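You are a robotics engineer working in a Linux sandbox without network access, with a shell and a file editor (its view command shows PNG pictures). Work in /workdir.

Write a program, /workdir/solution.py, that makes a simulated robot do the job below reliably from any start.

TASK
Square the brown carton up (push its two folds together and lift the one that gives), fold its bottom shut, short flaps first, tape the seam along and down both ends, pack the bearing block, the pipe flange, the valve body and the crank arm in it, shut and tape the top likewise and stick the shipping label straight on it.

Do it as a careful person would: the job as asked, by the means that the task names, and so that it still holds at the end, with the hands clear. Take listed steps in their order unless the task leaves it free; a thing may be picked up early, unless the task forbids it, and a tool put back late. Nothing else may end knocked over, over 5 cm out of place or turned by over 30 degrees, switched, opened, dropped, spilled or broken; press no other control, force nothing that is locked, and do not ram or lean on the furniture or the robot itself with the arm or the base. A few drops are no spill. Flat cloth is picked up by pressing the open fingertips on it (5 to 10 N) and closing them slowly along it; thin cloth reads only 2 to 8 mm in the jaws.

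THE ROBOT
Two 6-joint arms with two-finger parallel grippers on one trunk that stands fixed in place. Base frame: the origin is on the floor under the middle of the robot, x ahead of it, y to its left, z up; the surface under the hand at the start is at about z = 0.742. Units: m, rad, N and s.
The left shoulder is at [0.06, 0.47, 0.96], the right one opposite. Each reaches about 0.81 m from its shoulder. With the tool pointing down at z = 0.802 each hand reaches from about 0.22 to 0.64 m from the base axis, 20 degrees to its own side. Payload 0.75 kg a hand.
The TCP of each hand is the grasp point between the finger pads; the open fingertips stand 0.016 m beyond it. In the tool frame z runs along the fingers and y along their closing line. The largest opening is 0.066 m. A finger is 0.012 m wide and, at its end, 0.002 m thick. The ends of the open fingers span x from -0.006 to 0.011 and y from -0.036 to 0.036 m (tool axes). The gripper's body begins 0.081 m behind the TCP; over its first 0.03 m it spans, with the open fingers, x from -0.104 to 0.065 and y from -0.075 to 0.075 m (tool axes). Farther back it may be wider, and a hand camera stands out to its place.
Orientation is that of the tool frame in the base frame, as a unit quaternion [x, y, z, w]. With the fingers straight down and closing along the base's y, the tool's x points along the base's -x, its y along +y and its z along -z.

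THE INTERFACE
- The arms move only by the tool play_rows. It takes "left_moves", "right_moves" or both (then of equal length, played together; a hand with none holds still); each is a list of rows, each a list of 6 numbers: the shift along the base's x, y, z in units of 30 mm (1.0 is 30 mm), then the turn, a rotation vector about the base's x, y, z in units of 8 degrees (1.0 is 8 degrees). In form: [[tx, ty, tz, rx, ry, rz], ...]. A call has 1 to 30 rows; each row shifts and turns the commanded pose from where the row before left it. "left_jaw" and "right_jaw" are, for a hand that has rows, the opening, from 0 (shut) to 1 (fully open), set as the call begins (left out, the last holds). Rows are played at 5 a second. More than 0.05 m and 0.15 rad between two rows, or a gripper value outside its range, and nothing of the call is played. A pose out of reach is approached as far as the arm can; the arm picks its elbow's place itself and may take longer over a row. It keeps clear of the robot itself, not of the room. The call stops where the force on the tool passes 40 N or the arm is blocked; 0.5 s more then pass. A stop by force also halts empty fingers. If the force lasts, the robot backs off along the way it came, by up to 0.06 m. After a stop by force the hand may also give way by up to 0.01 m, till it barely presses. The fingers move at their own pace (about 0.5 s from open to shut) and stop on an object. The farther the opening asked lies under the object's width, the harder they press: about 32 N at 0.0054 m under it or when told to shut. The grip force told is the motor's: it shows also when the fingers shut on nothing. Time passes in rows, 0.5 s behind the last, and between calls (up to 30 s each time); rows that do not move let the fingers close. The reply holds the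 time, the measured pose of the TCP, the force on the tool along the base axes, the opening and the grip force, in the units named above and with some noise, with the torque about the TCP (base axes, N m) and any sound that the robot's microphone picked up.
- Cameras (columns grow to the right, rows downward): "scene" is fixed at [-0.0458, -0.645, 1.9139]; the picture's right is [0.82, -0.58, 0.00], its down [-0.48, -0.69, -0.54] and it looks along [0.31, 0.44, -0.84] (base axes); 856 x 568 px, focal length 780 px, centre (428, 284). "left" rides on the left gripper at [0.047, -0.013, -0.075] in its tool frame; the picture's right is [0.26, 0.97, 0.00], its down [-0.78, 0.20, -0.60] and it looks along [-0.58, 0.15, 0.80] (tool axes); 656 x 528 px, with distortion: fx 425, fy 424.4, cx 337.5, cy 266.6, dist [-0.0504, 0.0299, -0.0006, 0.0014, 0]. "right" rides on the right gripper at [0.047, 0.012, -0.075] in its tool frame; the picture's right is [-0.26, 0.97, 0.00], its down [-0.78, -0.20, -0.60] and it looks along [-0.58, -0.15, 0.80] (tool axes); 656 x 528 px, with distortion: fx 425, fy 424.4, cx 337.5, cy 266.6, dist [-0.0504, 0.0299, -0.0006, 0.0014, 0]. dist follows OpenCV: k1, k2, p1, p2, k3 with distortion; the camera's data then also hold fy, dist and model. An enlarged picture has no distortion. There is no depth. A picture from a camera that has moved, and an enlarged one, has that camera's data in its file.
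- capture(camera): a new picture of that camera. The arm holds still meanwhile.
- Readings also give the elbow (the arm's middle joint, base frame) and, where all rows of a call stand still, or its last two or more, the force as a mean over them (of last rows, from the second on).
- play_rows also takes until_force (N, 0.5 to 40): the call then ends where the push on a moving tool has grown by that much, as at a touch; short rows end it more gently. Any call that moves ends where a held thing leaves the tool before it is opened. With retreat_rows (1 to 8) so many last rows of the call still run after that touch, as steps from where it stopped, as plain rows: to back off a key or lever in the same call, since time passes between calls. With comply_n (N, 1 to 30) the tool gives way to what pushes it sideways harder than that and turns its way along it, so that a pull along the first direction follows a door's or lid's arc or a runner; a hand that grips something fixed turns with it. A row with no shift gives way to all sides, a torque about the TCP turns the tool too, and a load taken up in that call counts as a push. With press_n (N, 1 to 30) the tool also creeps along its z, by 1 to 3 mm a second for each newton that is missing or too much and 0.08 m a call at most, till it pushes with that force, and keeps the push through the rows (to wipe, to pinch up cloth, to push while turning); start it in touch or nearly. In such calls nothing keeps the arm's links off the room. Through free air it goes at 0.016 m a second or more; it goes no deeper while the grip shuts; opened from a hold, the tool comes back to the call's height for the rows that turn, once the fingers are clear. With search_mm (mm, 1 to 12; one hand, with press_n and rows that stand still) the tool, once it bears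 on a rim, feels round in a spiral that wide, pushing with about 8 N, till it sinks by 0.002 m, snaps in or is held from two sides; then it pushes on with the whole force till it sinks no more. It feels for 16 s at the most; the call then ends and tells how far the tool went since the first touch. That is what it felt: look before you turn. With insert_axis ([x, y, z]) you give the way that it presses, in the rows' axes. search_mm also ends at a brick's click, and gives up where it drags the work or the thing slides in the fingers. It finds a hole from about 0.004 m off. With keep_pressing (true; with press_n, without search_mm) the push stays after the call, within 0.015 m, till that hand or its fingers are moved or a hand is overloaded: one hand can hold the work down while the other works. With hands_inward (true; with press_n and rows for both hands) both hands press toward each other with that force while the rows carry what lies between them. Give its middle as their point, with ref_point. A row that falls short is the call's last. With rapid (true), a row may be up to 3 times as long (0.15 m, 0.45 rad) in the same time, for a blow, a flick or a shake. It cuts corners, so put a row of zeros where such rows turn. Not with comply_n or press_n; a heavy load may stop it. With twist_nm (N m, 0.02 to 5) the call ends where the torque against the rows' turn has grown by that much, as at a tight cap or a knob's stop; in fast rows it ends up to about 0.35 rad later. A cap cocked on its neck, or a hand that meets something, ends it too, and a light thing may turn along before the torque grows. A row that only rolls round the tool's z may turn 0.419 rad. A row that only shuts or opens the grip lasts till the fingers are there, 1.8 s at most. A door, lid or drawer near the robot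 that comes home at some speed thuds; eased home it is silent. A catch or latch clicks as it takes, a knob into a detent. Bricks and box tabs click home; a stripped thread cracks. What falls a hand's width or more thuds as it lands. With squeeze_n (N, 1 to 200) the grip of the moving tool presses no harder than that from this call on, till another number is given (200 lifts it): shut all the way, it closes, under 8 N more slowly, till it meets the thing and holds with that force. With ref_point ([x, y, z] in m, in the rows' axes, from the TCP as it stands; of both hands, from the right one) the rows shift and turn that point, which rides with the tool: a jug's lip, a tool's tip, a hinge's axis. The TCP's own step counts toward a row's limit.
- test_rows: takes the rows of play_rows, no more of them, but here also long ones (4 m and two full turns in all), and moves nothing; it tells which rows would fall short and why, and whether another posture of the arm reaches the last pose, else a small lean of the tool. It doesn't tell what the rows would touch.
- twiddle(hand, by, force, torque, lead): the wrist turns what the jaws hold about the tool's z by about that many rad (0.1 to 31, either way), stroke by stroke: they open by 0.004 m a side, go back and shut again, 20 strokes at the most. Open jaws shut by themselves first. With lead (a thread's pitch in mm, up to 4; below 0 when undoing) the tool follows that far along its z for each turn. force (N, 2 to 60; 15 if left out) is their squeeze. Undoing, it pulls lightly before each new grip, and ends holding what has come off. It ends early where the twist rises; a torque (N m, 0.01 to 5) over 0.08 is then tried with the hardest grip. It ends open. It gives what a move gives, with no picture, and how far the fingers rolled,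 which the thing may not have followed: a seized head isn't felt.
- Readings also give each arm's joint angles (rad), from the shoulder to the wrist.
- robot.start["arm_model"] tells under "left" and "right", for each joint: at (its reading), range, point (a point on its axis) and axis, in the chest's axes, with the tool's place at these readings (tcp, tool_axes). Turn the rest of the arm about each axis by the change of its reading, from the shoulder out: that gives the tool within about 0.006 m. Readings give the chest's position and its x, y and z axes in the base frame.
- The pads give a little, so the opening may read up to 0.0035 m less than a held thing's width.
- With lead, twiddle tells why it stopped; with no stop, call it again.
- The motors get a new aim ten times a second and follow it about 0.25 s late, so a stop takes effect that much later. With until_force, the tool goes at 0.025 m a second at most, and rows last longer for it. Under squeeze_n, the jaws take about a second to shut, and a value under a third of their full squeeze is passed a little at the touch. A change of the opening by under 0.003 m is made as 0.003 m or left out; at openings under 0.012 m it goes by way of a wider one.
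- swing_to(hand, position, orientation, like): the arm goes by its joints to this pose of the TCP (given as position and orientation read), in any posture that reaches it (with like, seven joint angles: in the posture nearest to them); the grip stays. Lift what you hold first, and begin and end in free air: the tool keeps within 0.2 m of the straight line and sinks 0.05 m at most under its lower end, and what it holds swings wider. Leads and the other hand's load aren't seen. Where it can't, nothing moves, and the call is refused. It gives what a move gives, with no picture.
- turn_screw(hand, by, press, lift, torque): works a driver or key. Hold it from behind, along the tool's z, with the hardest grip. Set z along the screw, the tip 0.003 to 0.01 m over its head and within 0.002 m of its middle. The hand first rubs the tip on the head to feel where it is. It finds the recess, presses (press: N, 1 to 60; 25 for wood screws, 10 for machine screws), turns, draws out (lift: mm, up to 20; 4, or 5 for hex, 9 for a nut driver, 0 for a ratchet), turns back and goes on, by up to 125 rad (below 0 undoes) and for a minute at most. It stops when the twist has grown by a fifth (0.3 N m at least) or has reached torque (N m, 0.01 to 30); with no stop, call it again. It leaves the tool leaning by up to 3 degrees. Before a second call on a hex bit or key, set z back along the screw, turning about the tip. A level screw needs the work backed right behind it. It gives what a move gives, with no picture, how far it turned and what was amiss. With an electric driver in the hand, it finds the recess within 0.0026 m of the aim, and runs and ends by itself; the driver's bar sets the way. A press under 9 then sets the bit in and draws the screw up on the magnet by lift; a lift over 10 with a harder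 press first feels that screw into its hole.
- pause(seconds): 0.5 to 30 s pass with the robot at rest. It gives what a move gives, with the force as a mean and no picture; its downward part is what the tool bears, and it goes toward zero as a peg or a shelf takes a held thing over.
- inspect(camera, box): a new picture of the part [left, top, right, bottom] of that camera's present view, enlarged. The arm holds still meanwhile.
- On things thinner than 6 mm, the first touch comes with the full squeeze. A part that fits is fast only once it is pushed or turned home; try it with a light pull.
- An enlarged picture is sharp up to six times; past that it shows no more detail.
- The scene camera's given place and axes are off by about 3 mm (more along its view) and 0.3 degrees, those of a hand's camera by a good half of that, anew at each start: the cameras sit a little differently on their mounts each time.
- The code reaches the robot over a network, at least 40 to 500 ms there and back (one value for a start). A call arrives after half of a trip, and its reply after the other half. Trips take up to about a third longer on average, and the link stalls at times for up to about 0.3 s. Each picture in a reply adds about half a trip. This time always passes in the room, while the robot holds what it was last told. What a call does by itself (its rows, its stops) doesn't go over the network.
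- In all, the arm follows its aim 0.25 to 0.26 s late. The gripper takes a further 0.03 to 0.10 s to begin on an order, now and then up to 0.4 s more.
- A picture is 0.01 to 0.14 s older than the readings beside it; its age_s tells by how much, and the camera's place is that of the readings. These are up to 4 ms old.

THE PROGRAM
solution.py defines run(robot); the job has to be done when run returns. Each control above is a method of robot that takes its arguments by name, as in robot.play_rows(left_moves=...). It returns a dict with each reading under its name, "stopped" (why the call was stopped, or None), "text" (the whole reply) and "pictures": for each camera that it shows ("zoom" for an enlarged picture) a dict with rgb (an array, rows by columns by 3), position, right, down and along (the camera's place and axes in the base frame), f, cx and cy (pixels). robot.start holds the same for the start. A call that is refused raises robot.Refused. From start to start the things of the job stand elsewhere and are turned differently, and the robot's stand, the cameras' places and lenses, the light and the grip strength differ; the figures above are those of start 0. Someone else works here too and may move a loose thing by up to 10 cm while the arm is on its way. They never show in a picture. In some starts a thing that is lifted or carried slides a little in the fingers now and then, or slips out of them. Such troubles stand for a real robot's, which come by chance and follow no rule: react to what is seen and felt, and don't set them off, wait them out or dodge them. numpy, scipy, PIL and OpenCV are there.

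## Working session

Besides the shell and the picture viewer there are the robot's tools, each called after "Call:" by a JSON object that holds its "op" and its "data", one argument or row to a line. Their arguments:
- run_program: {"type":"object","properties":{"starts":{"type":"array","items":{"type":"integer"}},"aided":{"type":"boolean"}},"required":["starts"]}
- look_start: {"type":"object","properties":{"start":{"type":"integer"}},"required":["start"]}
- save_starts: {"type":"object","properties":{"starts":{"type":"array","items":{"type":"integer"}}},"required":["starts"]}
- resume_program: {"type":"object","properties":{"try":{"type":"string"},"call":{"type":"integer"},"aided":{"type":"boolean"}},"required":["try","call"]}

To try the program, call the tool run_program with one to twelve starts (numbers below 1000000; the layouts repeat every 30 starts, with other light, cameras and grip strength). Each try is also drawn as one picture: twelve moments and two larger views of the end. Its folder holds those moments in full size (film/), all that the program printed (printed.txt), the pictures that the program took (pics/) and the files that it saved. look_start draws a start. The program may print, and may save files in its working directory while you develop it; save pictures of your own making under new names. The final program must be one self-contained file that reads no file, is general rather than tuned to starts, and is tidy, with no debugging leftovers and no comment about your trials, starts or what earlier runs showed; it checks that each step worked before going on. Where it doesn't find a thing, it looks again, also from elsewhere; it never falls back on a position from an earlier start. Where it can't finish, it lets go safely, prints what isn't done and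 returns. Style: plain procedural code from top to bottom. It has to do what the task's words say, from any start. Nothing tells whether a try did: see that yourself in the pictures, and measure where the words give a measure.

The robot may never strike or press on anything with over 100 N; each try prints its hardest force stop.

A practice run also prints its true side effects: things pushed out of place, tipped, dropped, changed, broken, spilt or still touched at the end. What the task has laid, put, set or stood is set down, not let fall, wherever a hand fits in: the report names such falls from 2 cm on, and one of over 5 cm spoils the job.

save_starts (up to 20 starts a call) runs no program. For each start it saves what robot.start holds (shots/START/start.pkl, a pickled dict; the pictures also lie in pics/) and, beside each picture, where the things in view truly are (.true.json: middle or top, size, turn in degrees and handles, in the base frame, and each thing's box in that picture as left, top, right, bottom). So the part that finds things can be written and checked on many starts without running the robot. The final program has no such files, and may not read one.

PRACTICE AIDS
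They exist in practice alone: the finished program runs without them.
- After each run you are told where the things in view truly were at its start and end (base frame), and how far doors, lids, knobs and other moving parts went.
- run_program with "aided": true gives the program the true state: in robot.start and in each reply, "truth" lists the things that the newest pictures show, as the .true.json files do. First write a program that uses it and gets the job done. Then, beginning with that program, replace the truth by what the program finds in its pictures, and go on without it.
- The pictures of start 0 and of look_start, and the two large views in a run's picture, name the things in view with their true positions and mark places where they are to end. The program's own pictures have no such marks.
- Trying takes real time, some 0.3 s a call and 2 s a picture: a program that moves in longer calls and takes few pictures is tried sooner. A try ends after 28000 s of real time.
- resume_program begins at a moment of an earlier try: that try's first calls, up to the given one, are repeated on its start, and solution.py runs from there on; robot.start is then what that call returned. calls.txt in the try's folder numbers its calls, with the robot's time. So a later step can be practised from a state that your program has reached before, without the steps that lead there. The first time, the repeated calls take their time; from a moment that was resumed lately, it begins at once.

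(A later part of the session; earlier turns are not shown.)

```bash
cd /workdir; cat src/geom.py src/motion.py
```

```text
import numpy as np
import cv2
from scipy.spatial.transform import Rotation

HANDS = ("left", "right")
SIDE = {"left": 1.0, "right": -1.0}
EX, EY, EZ = np.eye(3)
DEG = np.pi / 180
TABLE_Z = 0.740
MAT_Z = 0.742


def vec(*a):
    return np.array(a, float)


def unit(v):
    return np.asarray(v, float) / max(np.linalg.norm(v), 1e-12)


def rot(v):
    return cv2.Rodrigues(np.asarray(v, float).reshape(3, 1))[0]


def rotvec(R):
    return Rotation.from_matrix(R).as_rotvec()


def wrap(a):
    return (a + np.pi) % (2 * np.pi) - np.pi


def pose(p=(0, 0, 0), R=None):
    T = np.eye(4)
    T[:3, 3] = p
    if R is not None:
        T[:3, :3] = R
    return T


def inv(T):
    return pose(-T[:3, :3].T @ T[:3, 3], T[:3, :3].T)


def at(T, p):
    return np.asarray(p, float) @ T[:3, :3].T + T[:3, 3]


def shifted(T, d):
    return pose(T[:3, 3] + d, T[:3, :3])


def turned(T, v, about):
    R = rot(v)
    return pose(about + R @ (T[:3, 3] - about), R @ T[:3, :3])


def blend(A, B, s):
    return pose(A[:3, 3] + s * (B[:3, 3] - A[:3, 3]), rot(s * rotvec(B[:3, :3] @ A[:3, :3].T)) @ A[:3, :3])


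def gap(A, B):
    return np.linalg.norm(A[:3, 3] - B[:3, 3]), np.linalg.norm(rotvec(B[:3, :3] @ A[:3, :3].T))


def axes(z, y):
    """Tool axes with the fingers along z and their closing line as near to y as can be."""
    z = unit(z)
    x = unit(np.cross(y, z))
    return np.column_stack([x, np.cross(z, x), z])


# ---------------------------------------------------------------- arm model

UPPER_ARM, FOREARM, HAND_LENGTH, ELBOW_OFFSET = 0.3058, 0.300, 0.1997, 0.1959
JOINT_LOW = vec(-3.054, -1.815, 0.035, -3.054, -1.833, -3.054)
JOINT_HIGH = vec(3.054, 1.222, 3.107, 3.054, 2.199, 3.054)


def shoulder(hand):
    return vec(0.06, 0.47 * SIDE[hand], 0.96)


def ry(a):
    c, s = np.cos(a), np.sin(a)
    return np.array([[c, 0, s], [0, 1, 0], [-s, 0, c]])


def rz(a):
    c, s = np.cos(a), np.sin(a)
    return np.array([[c, -s, 0], [s, c, 0], [0, 0, 1]])


def arm_chain(hand, q):
    """Tool pose, and a point and the axis of each joint, for six joint angles."""
    s = -SIDE[hand]
    R0 = rz(s * q[0])
    base = shoulder(hand)
    elbow = base + R0 @ ry(q[1] + ELBOW_OFFSET)[:, 2] * UPPER_ARM
    R2 = R0 @ ry(q[1] + q[2])
    wrist = elbow + R2[:, 2] * FOREARM
    R3 = R2 @ rz(s * q[3])
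    R5 = R3 @ ry(q[4]) @ rz(s * q[5])
    points = np.array([base, base, elbow, wrist, wrist, wrist])
    dirs = np.array([s * EZ, R0[:, 1], R0[:, 1], s * R2[:, 2], R3[:, 1], s * R5[:, 2]])
    return pose(wrist + R5[:, 2] * HAND_LENGTH, R5), points, dirs


def arm_solutions(hand, T):
    """The elbow-up joint angles for a tool pose, wrist bent down first; none where it is out of reach."""
    s = -SIDE[hand]
    w = T[:3, 3] - T[:3, 2] * HAND_LENGTH - shoulder(hand)
    r, d = np.hypot(w[0], w[1]), np.linalg.norm(w)
    if d >= UPPER_ARM + FOREARM or d < 0.05:
        return []
    bend = np.arccos((d * d - UPPER_ARM ** 2 - FOREARM ** 2) / (2 * UPPER_ARM * FOREARM))
    upper = np.arctan2(r, w[2]) - np.arctan2(FOREARM * np.sin(bend), UPPER_ARM + FOREARM * np.cos(bend))
    yaw = np.arctan2(w[1], w[0])
    M = (rz(yaw) @ ry(upper + bend)).T @ T[:3, :3]
    a, b, c = np.arctan2(M[1, 2], M[0, 2]), np.arccos(np.clip(M[2, 2], -1, 1)), np.arctan2(M[2, 1], -M[2, 0])
    first = [s * yaw, upper - ELBOW_OFFSET, bend + ELBOW_OFFSET]
    return [vec(*first, s * a, b, s * c), vec(*first, wrap(s * a + np.pi), -b, wrap(s * c + np.pi))]


def reach(hand, T):
    return np.linalg.norm(T[:3, 3] - T[:3, 2] * HAND_LENGTH - shoulder(hand))
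from vision import *

# ---------------------------------------------------------------- moving

JAW = 0.066
TIP = vec(0.004, 0, 0.016)
STIFFNESS = vec(48, 200, 200, 70, 37, 10)
HAND_HULL = np.vstack([block((-0.002, -0.036, 0.016), (0.010, 0.036, 0.016))[::2], block((-0.040, -0.076, -0.110), (0.035, 0.076, -0.075)),
                       block((-0.110, -0.030, -0.135), (0.065, 0.030, -0.075))])
STICKING = vec(0.25, 0.70, 0.42, 0.15, 0.05, 0.22) * DEG


class Trouble(Exception):
    """A step that can't be finished."""


def note(*a):
    pass


def begin(robot):
    S = {"robot": robot, "reply": robot.start, "errors": np.zeros(len(ERRORS_SPREAD)), "errors cov": np.diag(ERRORS_SPREAD ** 2),
         "order": {}, "aim": {}, "joints": {}, "heading": {}, "push": {}, "pushing": {}, "bias": {hand: np.zeros(6) for hand in HANDS}}
    for hand in HANDS:
        resume_from_here(S, hand)
    return S


def read_pose(S, hand):
    reply = S["reply"]
    return pose(reply[hand + "_position"], Rotation.from_quat(reply[hand + "_orientation"]).as_matrix())


def offsets(S, hand):
    return S["errors"][ERRORS_AT[hand]:ERRORS_AT[hand] + 6]


def tool(S, hand):
    """Where the tool truly is."""
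    q = read_joints(S["reply"], hand)
    return arm_chain(hand, q + offsets(S, hand))[0] @ inv(arm_chain(hand, q)[0]) @ read_pose(S, hand)


def tip(S, hand):
    return at(tool(S, hand), TIP)


def tip_pose(p, R):
    return pose(p - R @ TIP, R)


def width(S, hand):
    return S["reply"][hand + "_grip_width"]


def resume_from_here(S, hand):
    S["order"][hand] = read_pose(S, hand)
    S["aim"][hand] = tool(S, hand)
    S["joints"][hand] = read_joints(S["reply"], hand) + offsets(S, hand)
    S["heading"][hand], S["bias"][hand] = np.zeros(6), np.zeros(6)
    S["push"][hand] = S["pushing"][hand] = np.zeros(3)


def joints_for(hand, T, near):
    found = [near + wrap(q - near) for q in arm_solutions(hand, T)]
    return min(found, key=lambda q: np.abs(q - near)[3:].sum()) if found else near


def ease(hand, poses):
    """How well inside its reach and its joints' ranges the arm can keep along the poses (1 is well), and its first joint angles."""
    margin = min(1.0, (0.602 - max(reach(hand, T) for T in poses)) / 0.05)
    best = (min(margin, 0.0) - 9, None)
    for first in arm_solutions(hand, poses[0]):
        qs = [first]
        for T in poses[1:]:
            qs.append(joints_for(hand, T, qs[-1]))
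        qs = np.array(qs)
        room = np.minimum(qs - JOINT_LOW, JOINT_HIGH - qs).min(0) / (vec(20, 12, 20, 35, 20, 35) * DEG)
        straight = np.abs(qs[:, 4]).min() / (25 * DEG)
        best = max(best, (min(margin, room.min(), straight) - 0.01 * np.abs(qs[:, [3, 5]]).mean(), first), key=lambda b: b[0])
    return best


def blend_push(S, hand, share):
    return S["pushing"][hand] + share * (S["push"][hand] - S["pushing"][hand])


def orders_for(S, hand, path):
    """The poses to command so that the tool truly follows the path: each joint is led by its friction."""
    q, heading, bias, orders = S["joints"][hand], S["heading"][hand], S["bias"][hand], []
    for T in path:
        q, before = joints_for(hand, T, q), q
        heading = np.clip(heading + (q - before) / (0.25 * STICKING), -1, 1)
        model, points, dirs = arm_chain(hand, q)
        push = blend_push(S, hand, (len(orders) + 1) / len(path))
        load = np.clip(np.hypot(*(points[3] - points[0])[:2]) / 0.45, 0.55, 1.05)
        led = q - offsets(S, hand) + STICKING * vec(1, load, 1, 1, 1, 1) * heading
        order = arm_chain(hand, led + np.cross(dirs, at(T, TIP) - points) @ push / STIFFNESS)[0] @ inv(model) @ T
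        orders.append((pose(order[:3, 3] + bias[:3], rot(bias[3:]) @ order[:3, :3]), q, heading))
    return orders


def follow(S, left=None, right=None, jaws=None, **options):
    """Play paths of true tool poses, one pose to a row. Returns why they were cut short, or None."""
    paths = {hand: list(path) for hand, path in zip(HANDS, (left, right)) if path is not None}
    count = max(len(path) for path in paths.values())
    paths = {hand: path + path[-1:] * (count - len(path)) for hand, path in paths.items()}
    done = 0
    while done < count:
        orders = {hand: orders_for(S, hand, path[done:done + 30]) for hand, path in paths.items()}
        rows, used = {hand: [] for hand in paths}, 0
        for k in range(min(30, count - done)):
            gaps = [gap(S["order"][hand], orders[hand][k][0]) for hand in paths]
            parts = min(30, max(1, *(int(np.ceil(max(d / 0.048, a / 0.145))) for d, a in gaps)))
            if len(rows[next(iter(paths))]) + parts > 30:
                break
            for hand in paths:
                A, (B, S["joints"][hand], S["heading"][hand]) = S["order"][hand], orders[hand][k]
                row = np.concatenate([(B[:3, 3] - A[:3, 3]) / 0.03, rotvec(B[:3, :3] @ A[:3, :3].T) / (8 * DEG)]) / parts
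                rows[hand] += [row.tolist()] * parts
                S["order"][hand], S["aim"][hand] = B, paths[hand][done + k]
            used += 1
        call = dict(options)
        for hand in paths:
            call[hand + "_moves"] = rows[hand]
            if jaws and hand in jaws and done == 0:
                call[hand + "_jaw"] = float(np.clip(jaws[hand] / JAW, 0, 1))
        S["reply"] = S["robot"].play_rows(**call)
        done += used
        S["pushing"].update({hand: S["push"][hand] for hand in paths})
        for hand in paths:
            measured = read_joints(S["reply"], hand) + offsets(S, hand)
            if np.abs(measured - S["joints"][hand]).max() > 1.0:
                note("posture differs", hand, measured / DEG, S["joints"][hand] / DEG)
                S["joints"][hand] = joints_for(hand, S["aim"][hand], measured)
        if S["reply"]["stopped"]:
            note("stopped", S["reply"]["stopped"])
            for hand in HANDS:
                resume_from_here(S, hand)
            return S["reply"]["stopped"]
    return None


def move(S, left=None, right=None, step=0.035, turn=0.14, **options):
    """Straight lines through one pose or a list of poses for each hand; lists are walked side by side."""
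    goals = {hand: [g] if isinstance(g, np.ndarray) else list(g) for hand, g in zip(HANDS, (left, right)) if g is not None}
    paths, last = {hand: [] for hand in goals}, dict(S["aim"])
    for k in range(max(len(g) for g in goals.values())):
        ahead = {hand: g[min(k, len(g) - 1)] for hand, g in goals.items()}
        count = max(1, *(int(np.ceil(max(np.divide(gap(last[hand], T), (step, turn))) - 1e-6)) for hand, T in ahead.items()))
        for hand, T in ahead.items():
            paths[hand] += [blend(last[hand], T, (i + 1) / count) for i in range(count)]
            last[hand] = T
    return follow(S, **paths, **options)


def hull(T):
    return at(T, HAND_HULL)


def free_path(S, hand, T, q, floor):
    """From the aim to T with the joints at q: the wrist goes straight, or over a hump to keep the hand above the floor."""
    q0 = S["joints"][hand]
    q = min(arm_solutions(hand, T) or [q0], key=lambda a: np.abs(a - q0)[3:].sum() + 3 * abs(a[3])) if q is None else q
    a, b = (P[:3, 3] - HAND_LENGTH * P[:3, 2] for P in (S["aim"][hand], T))
    count = int(np.ceil(max(np.linalg.norm(b - a) / 0.035 + abs(q - q0)[3:5].sum() / 0.25, abs(q - q0)[3:].sum() / 0.13, 2)))
    lowest = min(hull(S["aim"][hand])[:, 2].min(), hull(T)[:, 2].min(), floor)
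    path = []
    for s in np.arange(1, count) / count:
        wrist, P = a + s * (b - a), None
        for _ in range(2):
            if P is not None:
                wrist = wrist + EZ * max(0.0, min(floor, lowest + 0.5 * min(s, 1 - s)) - hull(P)[:, 2].min())
            out = wrist - shoulder(hand)
            wrist = shoulder(hand) + unit(out) * min(np.linalg.norm(out), 0.60)
            arm = arm_solutions(hand, pose(wrist + HAND_LENGTH * EZ))[0]
            P = arm_chain(hand, np.concatenate([arm[:3], (q0 + s * (q - q0))[3:]]))[0]
        path.append(P)
    return path + [T]


def travel(S, left=None, right=None, floor=0.86, **options):
    """Through free air to the first of the poses that each hand is to take, in the posture that suits them all."""
    paths = {}
    for hand, goal in zip(HANDS, (left, right)):
        if goal is not None:
            poses = [goal] if isinstance(goal, np.ndarray) else goal
            paths[hand] = free_path(S, hand, poses[0], ease(hand, poses)[1], floor)
    return follow(S, **paths, **options)


def go(S, hand, goal, jaw=None, **options):
    return move(S, **{hand: goal}, jaws=None if jaw is None else {hand: jaw}, **options)


def set_jaw(S, hand, opening, rows=3, **options):
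    follow(S, **{hand: [S["aim"][hand]] * rows}, jaws={hand: opening}, **options)
    return width(S, hand)


def lag(S, hand):
    """How far the tool is from its aim: shift and turn."""
    A, T = S["aim"][hand], tool(S, hand)
    return np.concatenate([A[:3, 3] - T[:3, 3], rotvec(A[:3, :3] @ T[:3, :3].T)])


def settle(S, *hands, within=0.002, tries=3):
    """In free air, take out what the soft joints leave between the aim and the tool."""
    for _ in range(tries):
        off = [hand for hand in hands if np.linalg.norm(lag(S, hand)[:3]) > within or np.linalg.norm(lag(S, hand)[3:]) > 0.03]
        if not off:
            return
        for hand in off:
            miss = joints_for(hand, tool(S, hand), S["joints"][hand]) - S["joints"][hand]
            S["heading"][hand] = np.clip(S["heading"][hand] - miss / (0.25 * STICKING) * (np.abs(miss) > 0.12 * DEG), -1, 1)
            limit = np.repeat([0.02, 0.08], 3)
            S["bias"][hand] = np.clip(S["bias"][hand] + 0.8 * lag(S, hand), -limit, limit)
        follow(S, **{hand: [S["aim"][hand]] for hand in off})


def feel(S, hand, way, limit, step=0.002, behind=0.0035):
    """Creep along a way till the tool stays behind its aim. Returns whether it met something."""
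    start, before = S["aim"][hand], lag(S, hand)[:3] @ way
    for distance in np.arange(step, limit + step / 2, step):
        if follow(S, **{hand: [shifted(start, distance * way)]}) or lag(S, hand)[:3] @ way - before > behind:
            return True
    return False


def strongest_push(S, hand, way):
    """The most that the soft joints give along a way before the arm counts as blocked."""
    model, points, dirs = arm_chain(hand, S["joints"][hand])
    J = np.cross(dirs, model[:3, 3] - points)
    return 0.056 / np.linalg.norm(J.T @ (J @ way / STIFFNESS))


def rest(S, seconds=0.5):
    S["reply"] = S["robot"].pause(seconds=seconds)


def look(S, camera):
    return make_view(S, camera, S["robot"].capture(camera=camera)["pictures"][camera], S["reply"])


def look_closely(S, points):
    """An enlarged picture of the scene camera round these points."""
    picture = S["scene"]
    h, w = picture["rgb"].shape[:2]
    uv = project(picture, points)
    size = min(max(np.ptp(uv[:, 0]) / w, np.ptp(uv[:, 1]) / h, 1 / 6) * vec(w, h), vec(w, h), key=lambda s: s[0])
    corner = np.clip((uv.min(0) + uv.max(0) - size) / 2, 0, vec(w, h) - size)
    box = [int(round(v)) for v in (*corner, *(corner + size))]
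    return make_view(S, "scene", S["robot"].inspect(camera="scene", box=box)["pictures"]["zoom"], S["reply"])


def leaning(tilt, towards, closing):
    """Tool axes with the fingers down, leant by tilt so that they point towards a bearing, closing along another."""
    z = vec(np.sin(tilt) * np.cos(towards), np.sin(tilt) * np.sin(towards), -np.cos(tilt))
    lean = rot(unit(np.cross(-EZ, z)) * abs(tilt))
    return lean @ axes(-EZ, vec(np.cos(closing), np.sin(closing), 0))


def parked(hand):
    return pose((0.27, 0.40 * SIDE[hand], 1.0), axes(-EZ, EY))


def peek(*a, **k):
    pass


def show_fit(*a, **k):
    pass
```

```bash
cd /workdir; cat src/vision.py src/survey.py
```

```text
from geom import *

# ---------------------------------------------------------------- pictures

# The calibration: shift and turn of the scene camera, then for each arm six joint offsets and its camera's shift and turn.
ERRORS_AT = {"left": 6, "right": 18}
ARM_SPREAD = np.concatenate([vec(0.8, 0.5, 0.6, 2.5, 2.0, 2.5) * DEG, np.full(3, 0.002), np.full(3, 0.2 * DEG)])
ERRORS_SPREAD = np.concatenate([np.full(3, 0.004), np.full(3, 0.3 * DEG), ARM_SPREAD, ARM_SPREAD])
BOX_CORNERS = np.array([[i, j, k] for i in (0, 1) for j in (0, 1) for k in (0, 1)], float)
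BOX_EDGES = [(a, a + b) for a in range(8) for b in (1, 2, 4) if not a & b]


def block(low, high):
    return np.asarray(low, float) + BOX_CORNERS * (np.asarray(high, float) - low)


def make_view(S, camera, picture, reply):
    """A picture without distortion, with its camera's true pose and a mask of what the robot hides."""
    rgb = picture["rgb"]
    f, cx, cy = float(picture["f"]), float(picture["cx"]), float(picture["cy"])
    if "dist" in picture:
        K = np.array([[f, 0, cx], [0, picture["fy"], cy], [0, 0, 1]])
        rgb = cv2.undistort(rgb, K, np.asarray(picture["dist"], float), None,
                            np.array([[f, 0, cx], [0, f, cy], [0, 0, 1]]))
    u, _, vt = np.linalg.svd(np.column_stack([picture["right"], picture["down"], picture["along"]]))
    soft = cv2.GaussianBlur(rgb.astype(np.float32), (0, 0), 0.7)
    log = np.log(soft + 6)
    view = {"camera": camera, "rgb": rgb, "soft": soft, "f": f, "c": vec(cx, cy), "read": pose(picture["position"], u @ vt),
            "red": log[..., 0] - log[..., 1], "blue": log[..., 2] - log[..., 1], "light": log[..., 1],
            "jitter": np.repeat([0.0005, 0.0008] if camera == "scene" else [0.001, 0.004], 3)}
    if camera != "scene":
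        view["joints"] = read_joints(reply, camera)
    view["T"] = camera_pose(view, S["errors"])[0]
    hidden = np.zeros(rgb.shape[:2], np.uint8)
    for hand in HANDS:
        k = ERRORS_AT[hand]
        solids = robot_solids(hand, read_joints(reply, hand) + S["errors"][k:k + 6], reply[hand + "_grip_width"])
        for solid in solids[:2] if hand == camera else solids:
            paint(hidden, view, solid)
    view["hidden"] = cv2.dilate(hidden, np.ones((9, 9), np.uint8))
    return view


def read_joints(reply, hand):
    return np.delete(np.array(reply[hand + "_joint angles"], float), 2)


def project(view, points, T=None):
    T = view["T"] if T is None else T
    q = (np.asarray(points, float) - T[:3, 3]) @ T[:3, :3]
    return q[..., :2] / np.maximum(q[..., 2:], 0.005) * view["f"] + view["c"]


def back_project(view, pixels, z):
    rays = np.concatenate([(np.asarray(pixels, float) - view["c"]) / view["f"], np.ones(np.shape(pixels)[:-1] + (1,))], -1)
    rays = rays @ view["T"][:3, :3].T
    return view["T"][:3, 3] + rays * ((z - view["T"][2, 3]) / rays[..., 2:])


def paint(mask, view, points, T=None, value=1):
    """Fill the outline of a convex solid, cut off just in front of the camera."""
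    T = view["T"] if T is None else T
    depth = (points - T[:3, 3]) @ T[:3, 2] - 0.012
    if depth.max() <= 0:
        return
    if depth.min() < 0:
        a, b, da, db = points[depth > 0], points[depth <= 0], depth[depth > 0], depth[depth <= 0]
        share = (da[:, None] / (da[:, None] - db[None]))[..., None]
        points = np.vstack([a, (a[:, None] + share * (b[None] - a[:, None])).reshape(-1, 3)])
    uv = np.clip(project(view, points, T), -30000, 30000)
    cv2.fillConvexPoly(mask, cv2.convexHull(np.round(uv * 8).astype(np.int32)), value, cv2.LINE_8, 3)


def sample(image, uv):
    uv = np.asarray(uv, np.float32)
    flat = uv.reshape(-1, 1, 2)
    parts = [cv2.remap(image, flat[i:i + 30000], None, cv2.INTER_LINEAR, borderMode=cv2.BORDER_REPLICATE)
             for i in range(0, len(flat), 30000)]
    return np.concatenate(parts).reshape(uv.shape[:-1] + image.shape[2:])


def ramp(x, low, high):
    return np.clip((x - low) / (high - low), 0, 1).astype(np.float32)


def colour(view, name):
    if name not in view:
        r, b = view["red"], view["blue"]
        if name == "card":
            view[name] = ramp(r - b, 0.18, 0.42) * ramp(r, 0.0, 0.1)
        elif name == "not bench":
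            view[name] = ramp(r, -0.32, -0.12)
    return view[name]


def finger_solids(width):
    solids = []
    for s in (1, -1):
        tip = block((-0.002, -0.001, 0.017), (0.011, 0.004, 0.017))[::2]
        root = block((-0.020, -0.001, -0.060), (0.028, 0.028, -0.060))[::2]
        solids.append((np.vstack([tip, root]) + vec(0, width / 2, 0)) * vec(1, s, 1))
    return solids


def outline_samples(view, T, solids, spacing):
    """Points on the outline of a set of blocks: corner numbers, the share between them and the outward normal."""
    h, w = view["hidden"].shape
    mask = np.zeros((h, w), np.uint8)
    for solid in solids:
        paint(mask, view, solid, T)
    corners = solids.reshape(-1, 3)
    ahead = (corners - T[:3, 3]) @ T[:3, 2] > 0.02
    uv = project(view, corners, T)
    found = []
    for k in range(len(solids)):
        own = uv[8 * k:8 * k + 8]
        for a, b in BOX_EDGES:
            d = own[b] - own[a]
            length = np.hypot(*d)
            if length < spacing or not (ahead[8 * k + a] and ahead[8 * k + b]):
                continue
            n = vec(d[1], -d[0]) / length
            off = ((own - own[a]) @ n)[ahead[8 * k:8 * k + 8]]
            if off.max() > 1e-3:
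                if off.min() < -1e-3:
                    continue
                n = -n
            count = min(int(length / spacing), 200)
            share = (np.arange(count) + 0.5) / count
            found.append(np.column_stack([np.full(count, 8 * k + a), np.full(count, 8 * k + b), share, np.tile(n, (count, 1))]))
    if not found:
        return np.zeros((0, 5))
    s = np.vstack(found)
    p = project(view, edge_points(corners, s), T)
    keep = (p[:, 0] > 4) & (p[:, 0] < w - 5) & (p[:, 1] > 4) & (p[:, 1] < h - 5)
    s, p = s[keep], p[keep]
    keep = np.ones(len(s), bool)
    for step in (1.8, 3.5):
        q = np.round(p + step * s[:, 3:]).astype(int)
        keep &= mask[q[:, 1], q[:, 0]] == 0
    q = np.round(p).astype(int)
    return s[keep & (view["hidden"][q[:, 1], q[:, 0]] == 0)]


def edge_points(corners, s):
    a, b = corners[s[:, 0].astype(int)], corners[s[:, 1].astype(int)]
    return a + s[:, 2:3] * (b - a)


def find_edges(view, name, p, n, span):
    """Along each normal, the offset of the nearest clear step from the colour to anything else, and its strength."""
    steps = np.arange(-int(span) - 3, int(span) + 3.01, 1.0)
    line = p[:, None] + steps[None, :, None] * n[:, None]
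    score = sample(colour(view, name), line)
    hidden = sample(view["hidden"].astype(np.float32), line)
    fall = (score[:, :-6] + score[:, 1:-5] + score[:, 2:-4] - score[:, 4:-2] - score[:, 5:-1] - score[:, 6:]) / 3
    fall *= (hidden[:, :-6] + hidden[:, 6:]) < 0.01
    best = np.argmax(fall * (1 - 0.35 * np.abs(steps[3:-3]) / span), 1)
    strength = fall[np.arange(len(p)), best]
    offset = steps[3:-3][best]
    fine = np.arange(-3, 3.01, 0.5)
    rgb = sample(view["soft"], p[:, None] + (offset[:, None] + fine)[..., None] * n[:, None])
    slope = np.linalg.norm(rgb[:, 2:] - rgb[:, :-2], axis=2) ** 3 + 1e-6
    return offset + (slope @ fine[1:-1]) / slope.sum(1), strength


def camera_pose(view, errors):
    """Where the camera truly is, and how each calibration number shifts and turns it."""
    J = np.zeros((6, len(errors)))
    if view["camera"] == "scene":
        J[:, :6] = np.eye(6)
        T = view["read"]
        return pose(T[:3, 3] + errors[:3], rot(errors[3:6]) @ T[:3, :3]), J
    hand, k = view["camera"], ERRORS_AT[view["camera"]]
    tool, points, dirs = arm_chain(hand, view["joints"] + errors[k:k + 6])
    mount = inv(arm_chain(hand, view["joints"])[0]) @ view["read"]
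    T = tool @ pose(mount[:3, 3] + errors[k + 6:k + 9], rot(errors[k + 9:k + 12]) @ mount[:3, :3])
    J[:3, k:k + 6] = np.cross(dirs, T[:3, 3] - points).T
    J[3:, k:k + 6] = dirs.T
    J[:3, k + 6:k + 9] = J[3:, k + 9:k + 12] = tool[:3, :3]
    return T, J


def fit_outlines(S, model, start, sigma, views, spans=(24, 14, 8, 5, 4), spacing=6, learn=False):
    """Fit the numbers of a model to the outlines seen in the views; model(x) is a list of (colour, blocks).

    Returns the numbers, their spread and, for each view, the count of outline points and of those that agree
    with the picture. With learn, the calibration is fitted along with the model and kept."""
    start, sigma = np.asarray(start, float), np.asarray(sigma, float)
    n, m = len(start), len(S["errors"]) if learn else 0
    centre = np.concatenate([start, S["errors"][:m], np.zeros(6 * len(views))])
    prior = np.diag(np.concatenate([sigma, np.ones(m)] + [v["jitter"] for v in views]) ** -2.0)
    prior[n:n + m, n:n + m] = np.linalg.inv(S["errors cov"])[:m, :m]
    z, H, counts = centre.copy(), prior, np.zeros((len(views), 2), int)
    for span in spans:
        groups = model(z[:n])
        nudged = [model(z[:n] + 1e-3 * sigma * e) for e in np.eye(n)]
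        rows, misses, trusts, owners = [], [], [], []
        for i, view in enumerate(views):
            T, chain = camera_pose(view, z[n:n + m] if learn else S["errors"])
            own = slice(n + m + 6 * i, n + m + 6 * i + 6)
            T = view["T"] = pose(T[:3, 3] + z[own][:3], rot(z[own][3:]) @ T[:3, :3])
            for g, (name, solids) in enumerate(groups):
                s = outline_samples(view, T, solids, spacing)
                if not len(s):
                    continue
                X = edge_points(solids.reshape(-1, 3), s)
                p, normal = project(view, X), s[:, 3:]
                offset, strength = find_edges(view, name, p, normal, span * max(1.0, view["f"] / 1100))
                depth = (X - T[:3, 3]) @ T[:3, 2]
                slope = np.column_stack([normal * view["f"], -np.sum(normal * (p - view["c"]), 1)]) / depth[:, None] @ T[:3, :3].T
                J = np.zeros((len(s), len(z)))
                for k in range(n):
                    J[:, k] = np.sum(slope * (edge_points(nudged[k][g][1].reshape(-1, 3), s) - X), 1) / (1e-3 * sigma[k])
                J[:, own] = -np.hstack([slope, np.cross(X - T[:3, 3], slope)])
                J[:, n:n + m] = J[:, own] @ chain[:, :m]
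                coarse = max(1.0, view["f"] / 1100)
                rows.append(J / coarse)
                misses.append(-offset / coarse)
                trusts.append(ramp(strength, 0.2, 0.5))
                owners.append(np.full(len(s), i))
        if not rows:
            break
        J, r, trust, owner = np.vstack(rows), np.concatenate(misses), np.concatenate(trusts), np.concatenate(owners)
        step = np.zeros(len(z))
        for scale in np.maximum(span / vec(1.5, 2.5, 3.5, 4.5), 0.8):
            weight = trust / (1 + ((r + J @ step) / scale) ** 2) ** 2 / (4 * scale ** 2)
            H = J.T @ (weight[:, None] * J) + prior
            step = -np.linalg.solve(H, J.T @ (weight * r) + prior @ (z - centre))
        z = z + step
        good = (np.abs(r + J @ step) < 2.0) & (trust > 0.3)
        counts = np.array([[np.sum(owner == i), np.sum(good[owner == i])] for i in range(len(views))])
    cov = np.linalg.inv(H)
    if learn:
        S["errors"], S["errors cov"] = z[n:n + m], cov[n:n + m, n:n + m]
    return z[:n], np.sqrt(np.diag(cov)[:n]), counts


def ground_map(view, image, z, xs, ys):
    """An image of the view laid on the level z, and where that level is seen."""
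    X, Y = np.meshgrid(xs, ys, indexing="ij")
    points = np.stack([X, Y, np.full_like(X, z)], -1)
    uv = project(view, points).astype(np.float32)
    seen = cv2.remap(1 - view["hidden"], uv, None, cv2.INTER_NEAREST) > 0
    seen &= (points - view["T"][:3, 3]) @ view["T"][:3, 2] > 0.03
    return cv2.remap(image, uv, None, cv2.INTER_LINEAR), seen


def robot_solids(hand, q, width):
    """Rough blocks round an arm, for telling which parts of a picture it hides."""
    tool, points, dirs = arm_chain(hand, q)
    solids = [at(tool, s) for s in finger_solids(width)]
    solids.append(at(tool, block((-0.045, -0.078, -0.125), (0.045, 0.078, -0.058))))
    solids.append(at(tool, block((-0.125, -0.030, -0.150), (0.070, 0.035, -0.060))))
    solids.append(at(tool, block((-0.050, -0.045, -0.230), (0.045, 0.045, -0.110))))
    for a, b in ((points[1], points[2]), (points[2], points[3])):
        solids.append(at(pose(a, axes(b - a, dirs[1])), block((-0.06, -0.05, -0.04), (0.045, 0.05, np.linalg.norm(b - a) + 0.02))))
    solids.append(shoulder(hand) + block((-0.10, -0.10, -0.13), (0.10, 0.10, 0.03)))
    return solids


# ---------------------------------------------------------------- the carton

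LENGTH, WIDTH, BOARD, FLAP = 0.220, 0.150, 0.0035, 0.0764
HALF_LONG, HALF_SHORT = 0.0506, 0.0468
WALLS = ("front", "right", "back", "left")


def wall_frames(fold):
    """Frames on the walls' inner faces: x along the wall, y towards the top flaps, z into the carton.

    The carton's own frame lies in the middle of the front wall's inner face."""
    frames, T = {}, pose((-LENGTH / 2, 0, 0))
    for k, wall in enumerate(WALLS):
        size = WIDTH if k % 2 else LENGTH
        frames[wall] = T @ pose((size / 2, 0, 0))
        T = T @ pose((size, 0, 0), ry(-(np.pi - fold if k % 2 else fold)))
    return frames


def flap_frame(frames, wall, end, angle):
    """Frame on a flap's crease, with end * y running out to its tip; end is -1 for the bottom, 1 for the top."""
    half = HALF_SHORT if wall in ("left", "right") else HALF_LONG
    return frames[wall] @ pose((0, end * half, -BOARD / 2), rot(EX * end * angle))


def carton_solids(T, fold, flaps):
    frames, solids = wall_frames(fold), []
    for k, wall in enumerate(WALLS):
        size, half = (WIDTH / 2, HALF_SHORT) if k % 2 else (LENGTH / 2, HALF_LONG)
        solids.append(at(T @ frames[wall], block((-size, -half, -BOARD), (size, half, 0))))
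        for end in (-1, 1):
            solids.append(at(T @ flap_frame(frames, wall, end, flaps.get((wall, end), 0.0)),
                             block((-size + 0.0025, 0, -BOARD / 2), (size - 0.0025, end * FLAP, BOARD / 2))))
    return np.array(solids)
from motion import *

# ---------------------------------------------------------------- the flat carton and the calibration

FLAT_FOLD = 2 * DEG
MAT_SIZE = vec(0.304, 0.423)
GRID_X, GRID_Y = np.arange(0.10, 0.80, 0.004), np.arange(-0.55, 0.45, 0.004)


def lying(x, y, yaw):
    """The carton on its front wall; at yaw 0 its top flaps point away from the robot."""
    return pose((x, y, MAT_Z + BOARD), rz(yaw - np.pi / 2))


def best_rectangle(score, size, yaws):
    """Middle, yaw and mean score of the rectangle that covers the most of a ground map."""
    best, cell = (-np.inf,), GRID_X[1] - GRID_X[0]
    reach_ = int(np.hypot(*size) / 2 / cell) + 1
    X, Y = np.mgrid[-reach_:reach_ + 1, -reach_:reach_ + 1] * cell
    for yaw in yaws:
        inside = (np.abs(X * np.cos(yaw) + Y * np.sin(yaw)) < size[0] / 2) & (np.abs(Y * np.cos(yaw) - X * np.sin(yaw)) < size[1] / 2)
        total = cv2.filter2D(score, -1, inside.astype(np.float32) / inside.sum(), borderType=cv2.BORDER_CONSTANT)
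        i, j = np.unravel_index(np.argmax(total), total.shape)
        if total[i, j] > best[0]:
            best = (total[i, j], vec(GRID_X[i], GRID_Y[j]), yaw)
    return best[1], best[2], best[0]


def mean_map(views, name, z):
    total, count = np.zeros((len(GRID_X), len(GRID_Y)), np.float32), 0
    for view in views:
        image, seen = ground_map(view, colour(view, name), z, GRID_X, GRID_Y)
        total, count = total + (2 * image - 1) * seen, count + seen
    return (total / np.maximum(count, 1)).astype(np.float32)


def flat_model(x):
    return [("card", carton_solids(lying(*x[:3]), FLAT_FOLD, {}))]


def guess_flat(views):
    middle, yaw, score = best_rectangle(mean_map(views, "card", 0.75), (0.25, 0.37), np.arange(-60, 61, 3) * DEG)
    return vec(*(middle + WIDTH / 2 * vec(-np.sin(yaw), np.cos(yaw))), yaw), score


def viewing_pose(hand, target, distance, R):
    """The pose with these axes at which the free part of the hand's picture is centred on the target."""
    s = SIDE[hand]
    return pose(target - R @ (unit(vec(-0.42, 0.08 * s, 0.88)) * distance + vec(0.047, -0.012 * s, -0.075)), R)


def survey_poses(hand, target):
    s, poses = SIDE[hand], []
    for tilt, towards, yaw, distance in ((15, 50, -75, 0.40), (35, 20, -100, 0.36), (10, 70, -25, 0.40), (40, 85, -40, 0.33),
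                                         (25, 60, 25, 0.38), (20, 45, 70, 0.36)):
        T = viewing_pose(hand, target, distance, leaning(tilt * DEG, -s * towards * DEG, np.pi / 2 + s * yaw * DEG))
        T[0, 3], T[2, 3] = np.clip(T[0, 3], 0.22, 0.5), max(T[2, 3], 0.92)
        while reach(hand, T) > 0.57:
            T = shifted(T, 0.01 * unit((shoulder(hand) - T[:3, 3]) * vec(1, 1, 0)))
        poses.append(T)
    return poses


def survey(S):
    """Find the flat carton and calibrate the cameras and the joints on it and on the mat."""
    first = [make_view(S, camera, picture, S["reply"]) for camera, picture in S["robot"].start["pictures"].items()]
    move(S, parked("left"), parked("right"), jaws={"left": JAW, "right": JAW})
    S["scene"] = look(S, "scene")
    x, score = guess_flat(first + [S["scene"]])
    note("guess", x, score)
    middle = at(lying(*x), (WIDTH / 2, 0, 0))
    views = [look_closely(S, middle + block((-0.2, -0.27, 0), (0.2, 0.27, 0)))]
    for hand in HANDS:
        for T in survey_poses(hand, middle):
            go(S, hand, T)
            rest(S)
            views.append(look(S, hand))
        go(S, hand, parked(hand))
    S["views"] = views
    return calibrate(S, views, x)


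def calibrate(S, views, x):
    spread = S["errors cov"]
    x, _, counts = fit_outlines(S, flat_model, x, (0.02, 0.02, 0.08), views, (50, 40, 30, 20, 12, 8, 5), 8, learn=True)
    note("carton", x, counts.T)
    mat = best_rectangle(mean_map(views, "not bench", MAT_Z), MAT_SIZE, [0.0])
    S["errors cov"] = spread
    x, sd, counts = fit_outlines(S, flat_model, x, (0.02, 0.02, 0.08), views, (8, 5, 4, 4), learn=True)
    note("carton", x, sd, counts.T, mat)
    note("errors", S["errors"][:6], S["errors"][6:12] / DEG, S["errors"][12:15], S["errors"][18:24] / DEG, S["errors"][24:27])
    S["flat"] = x
    return x
```

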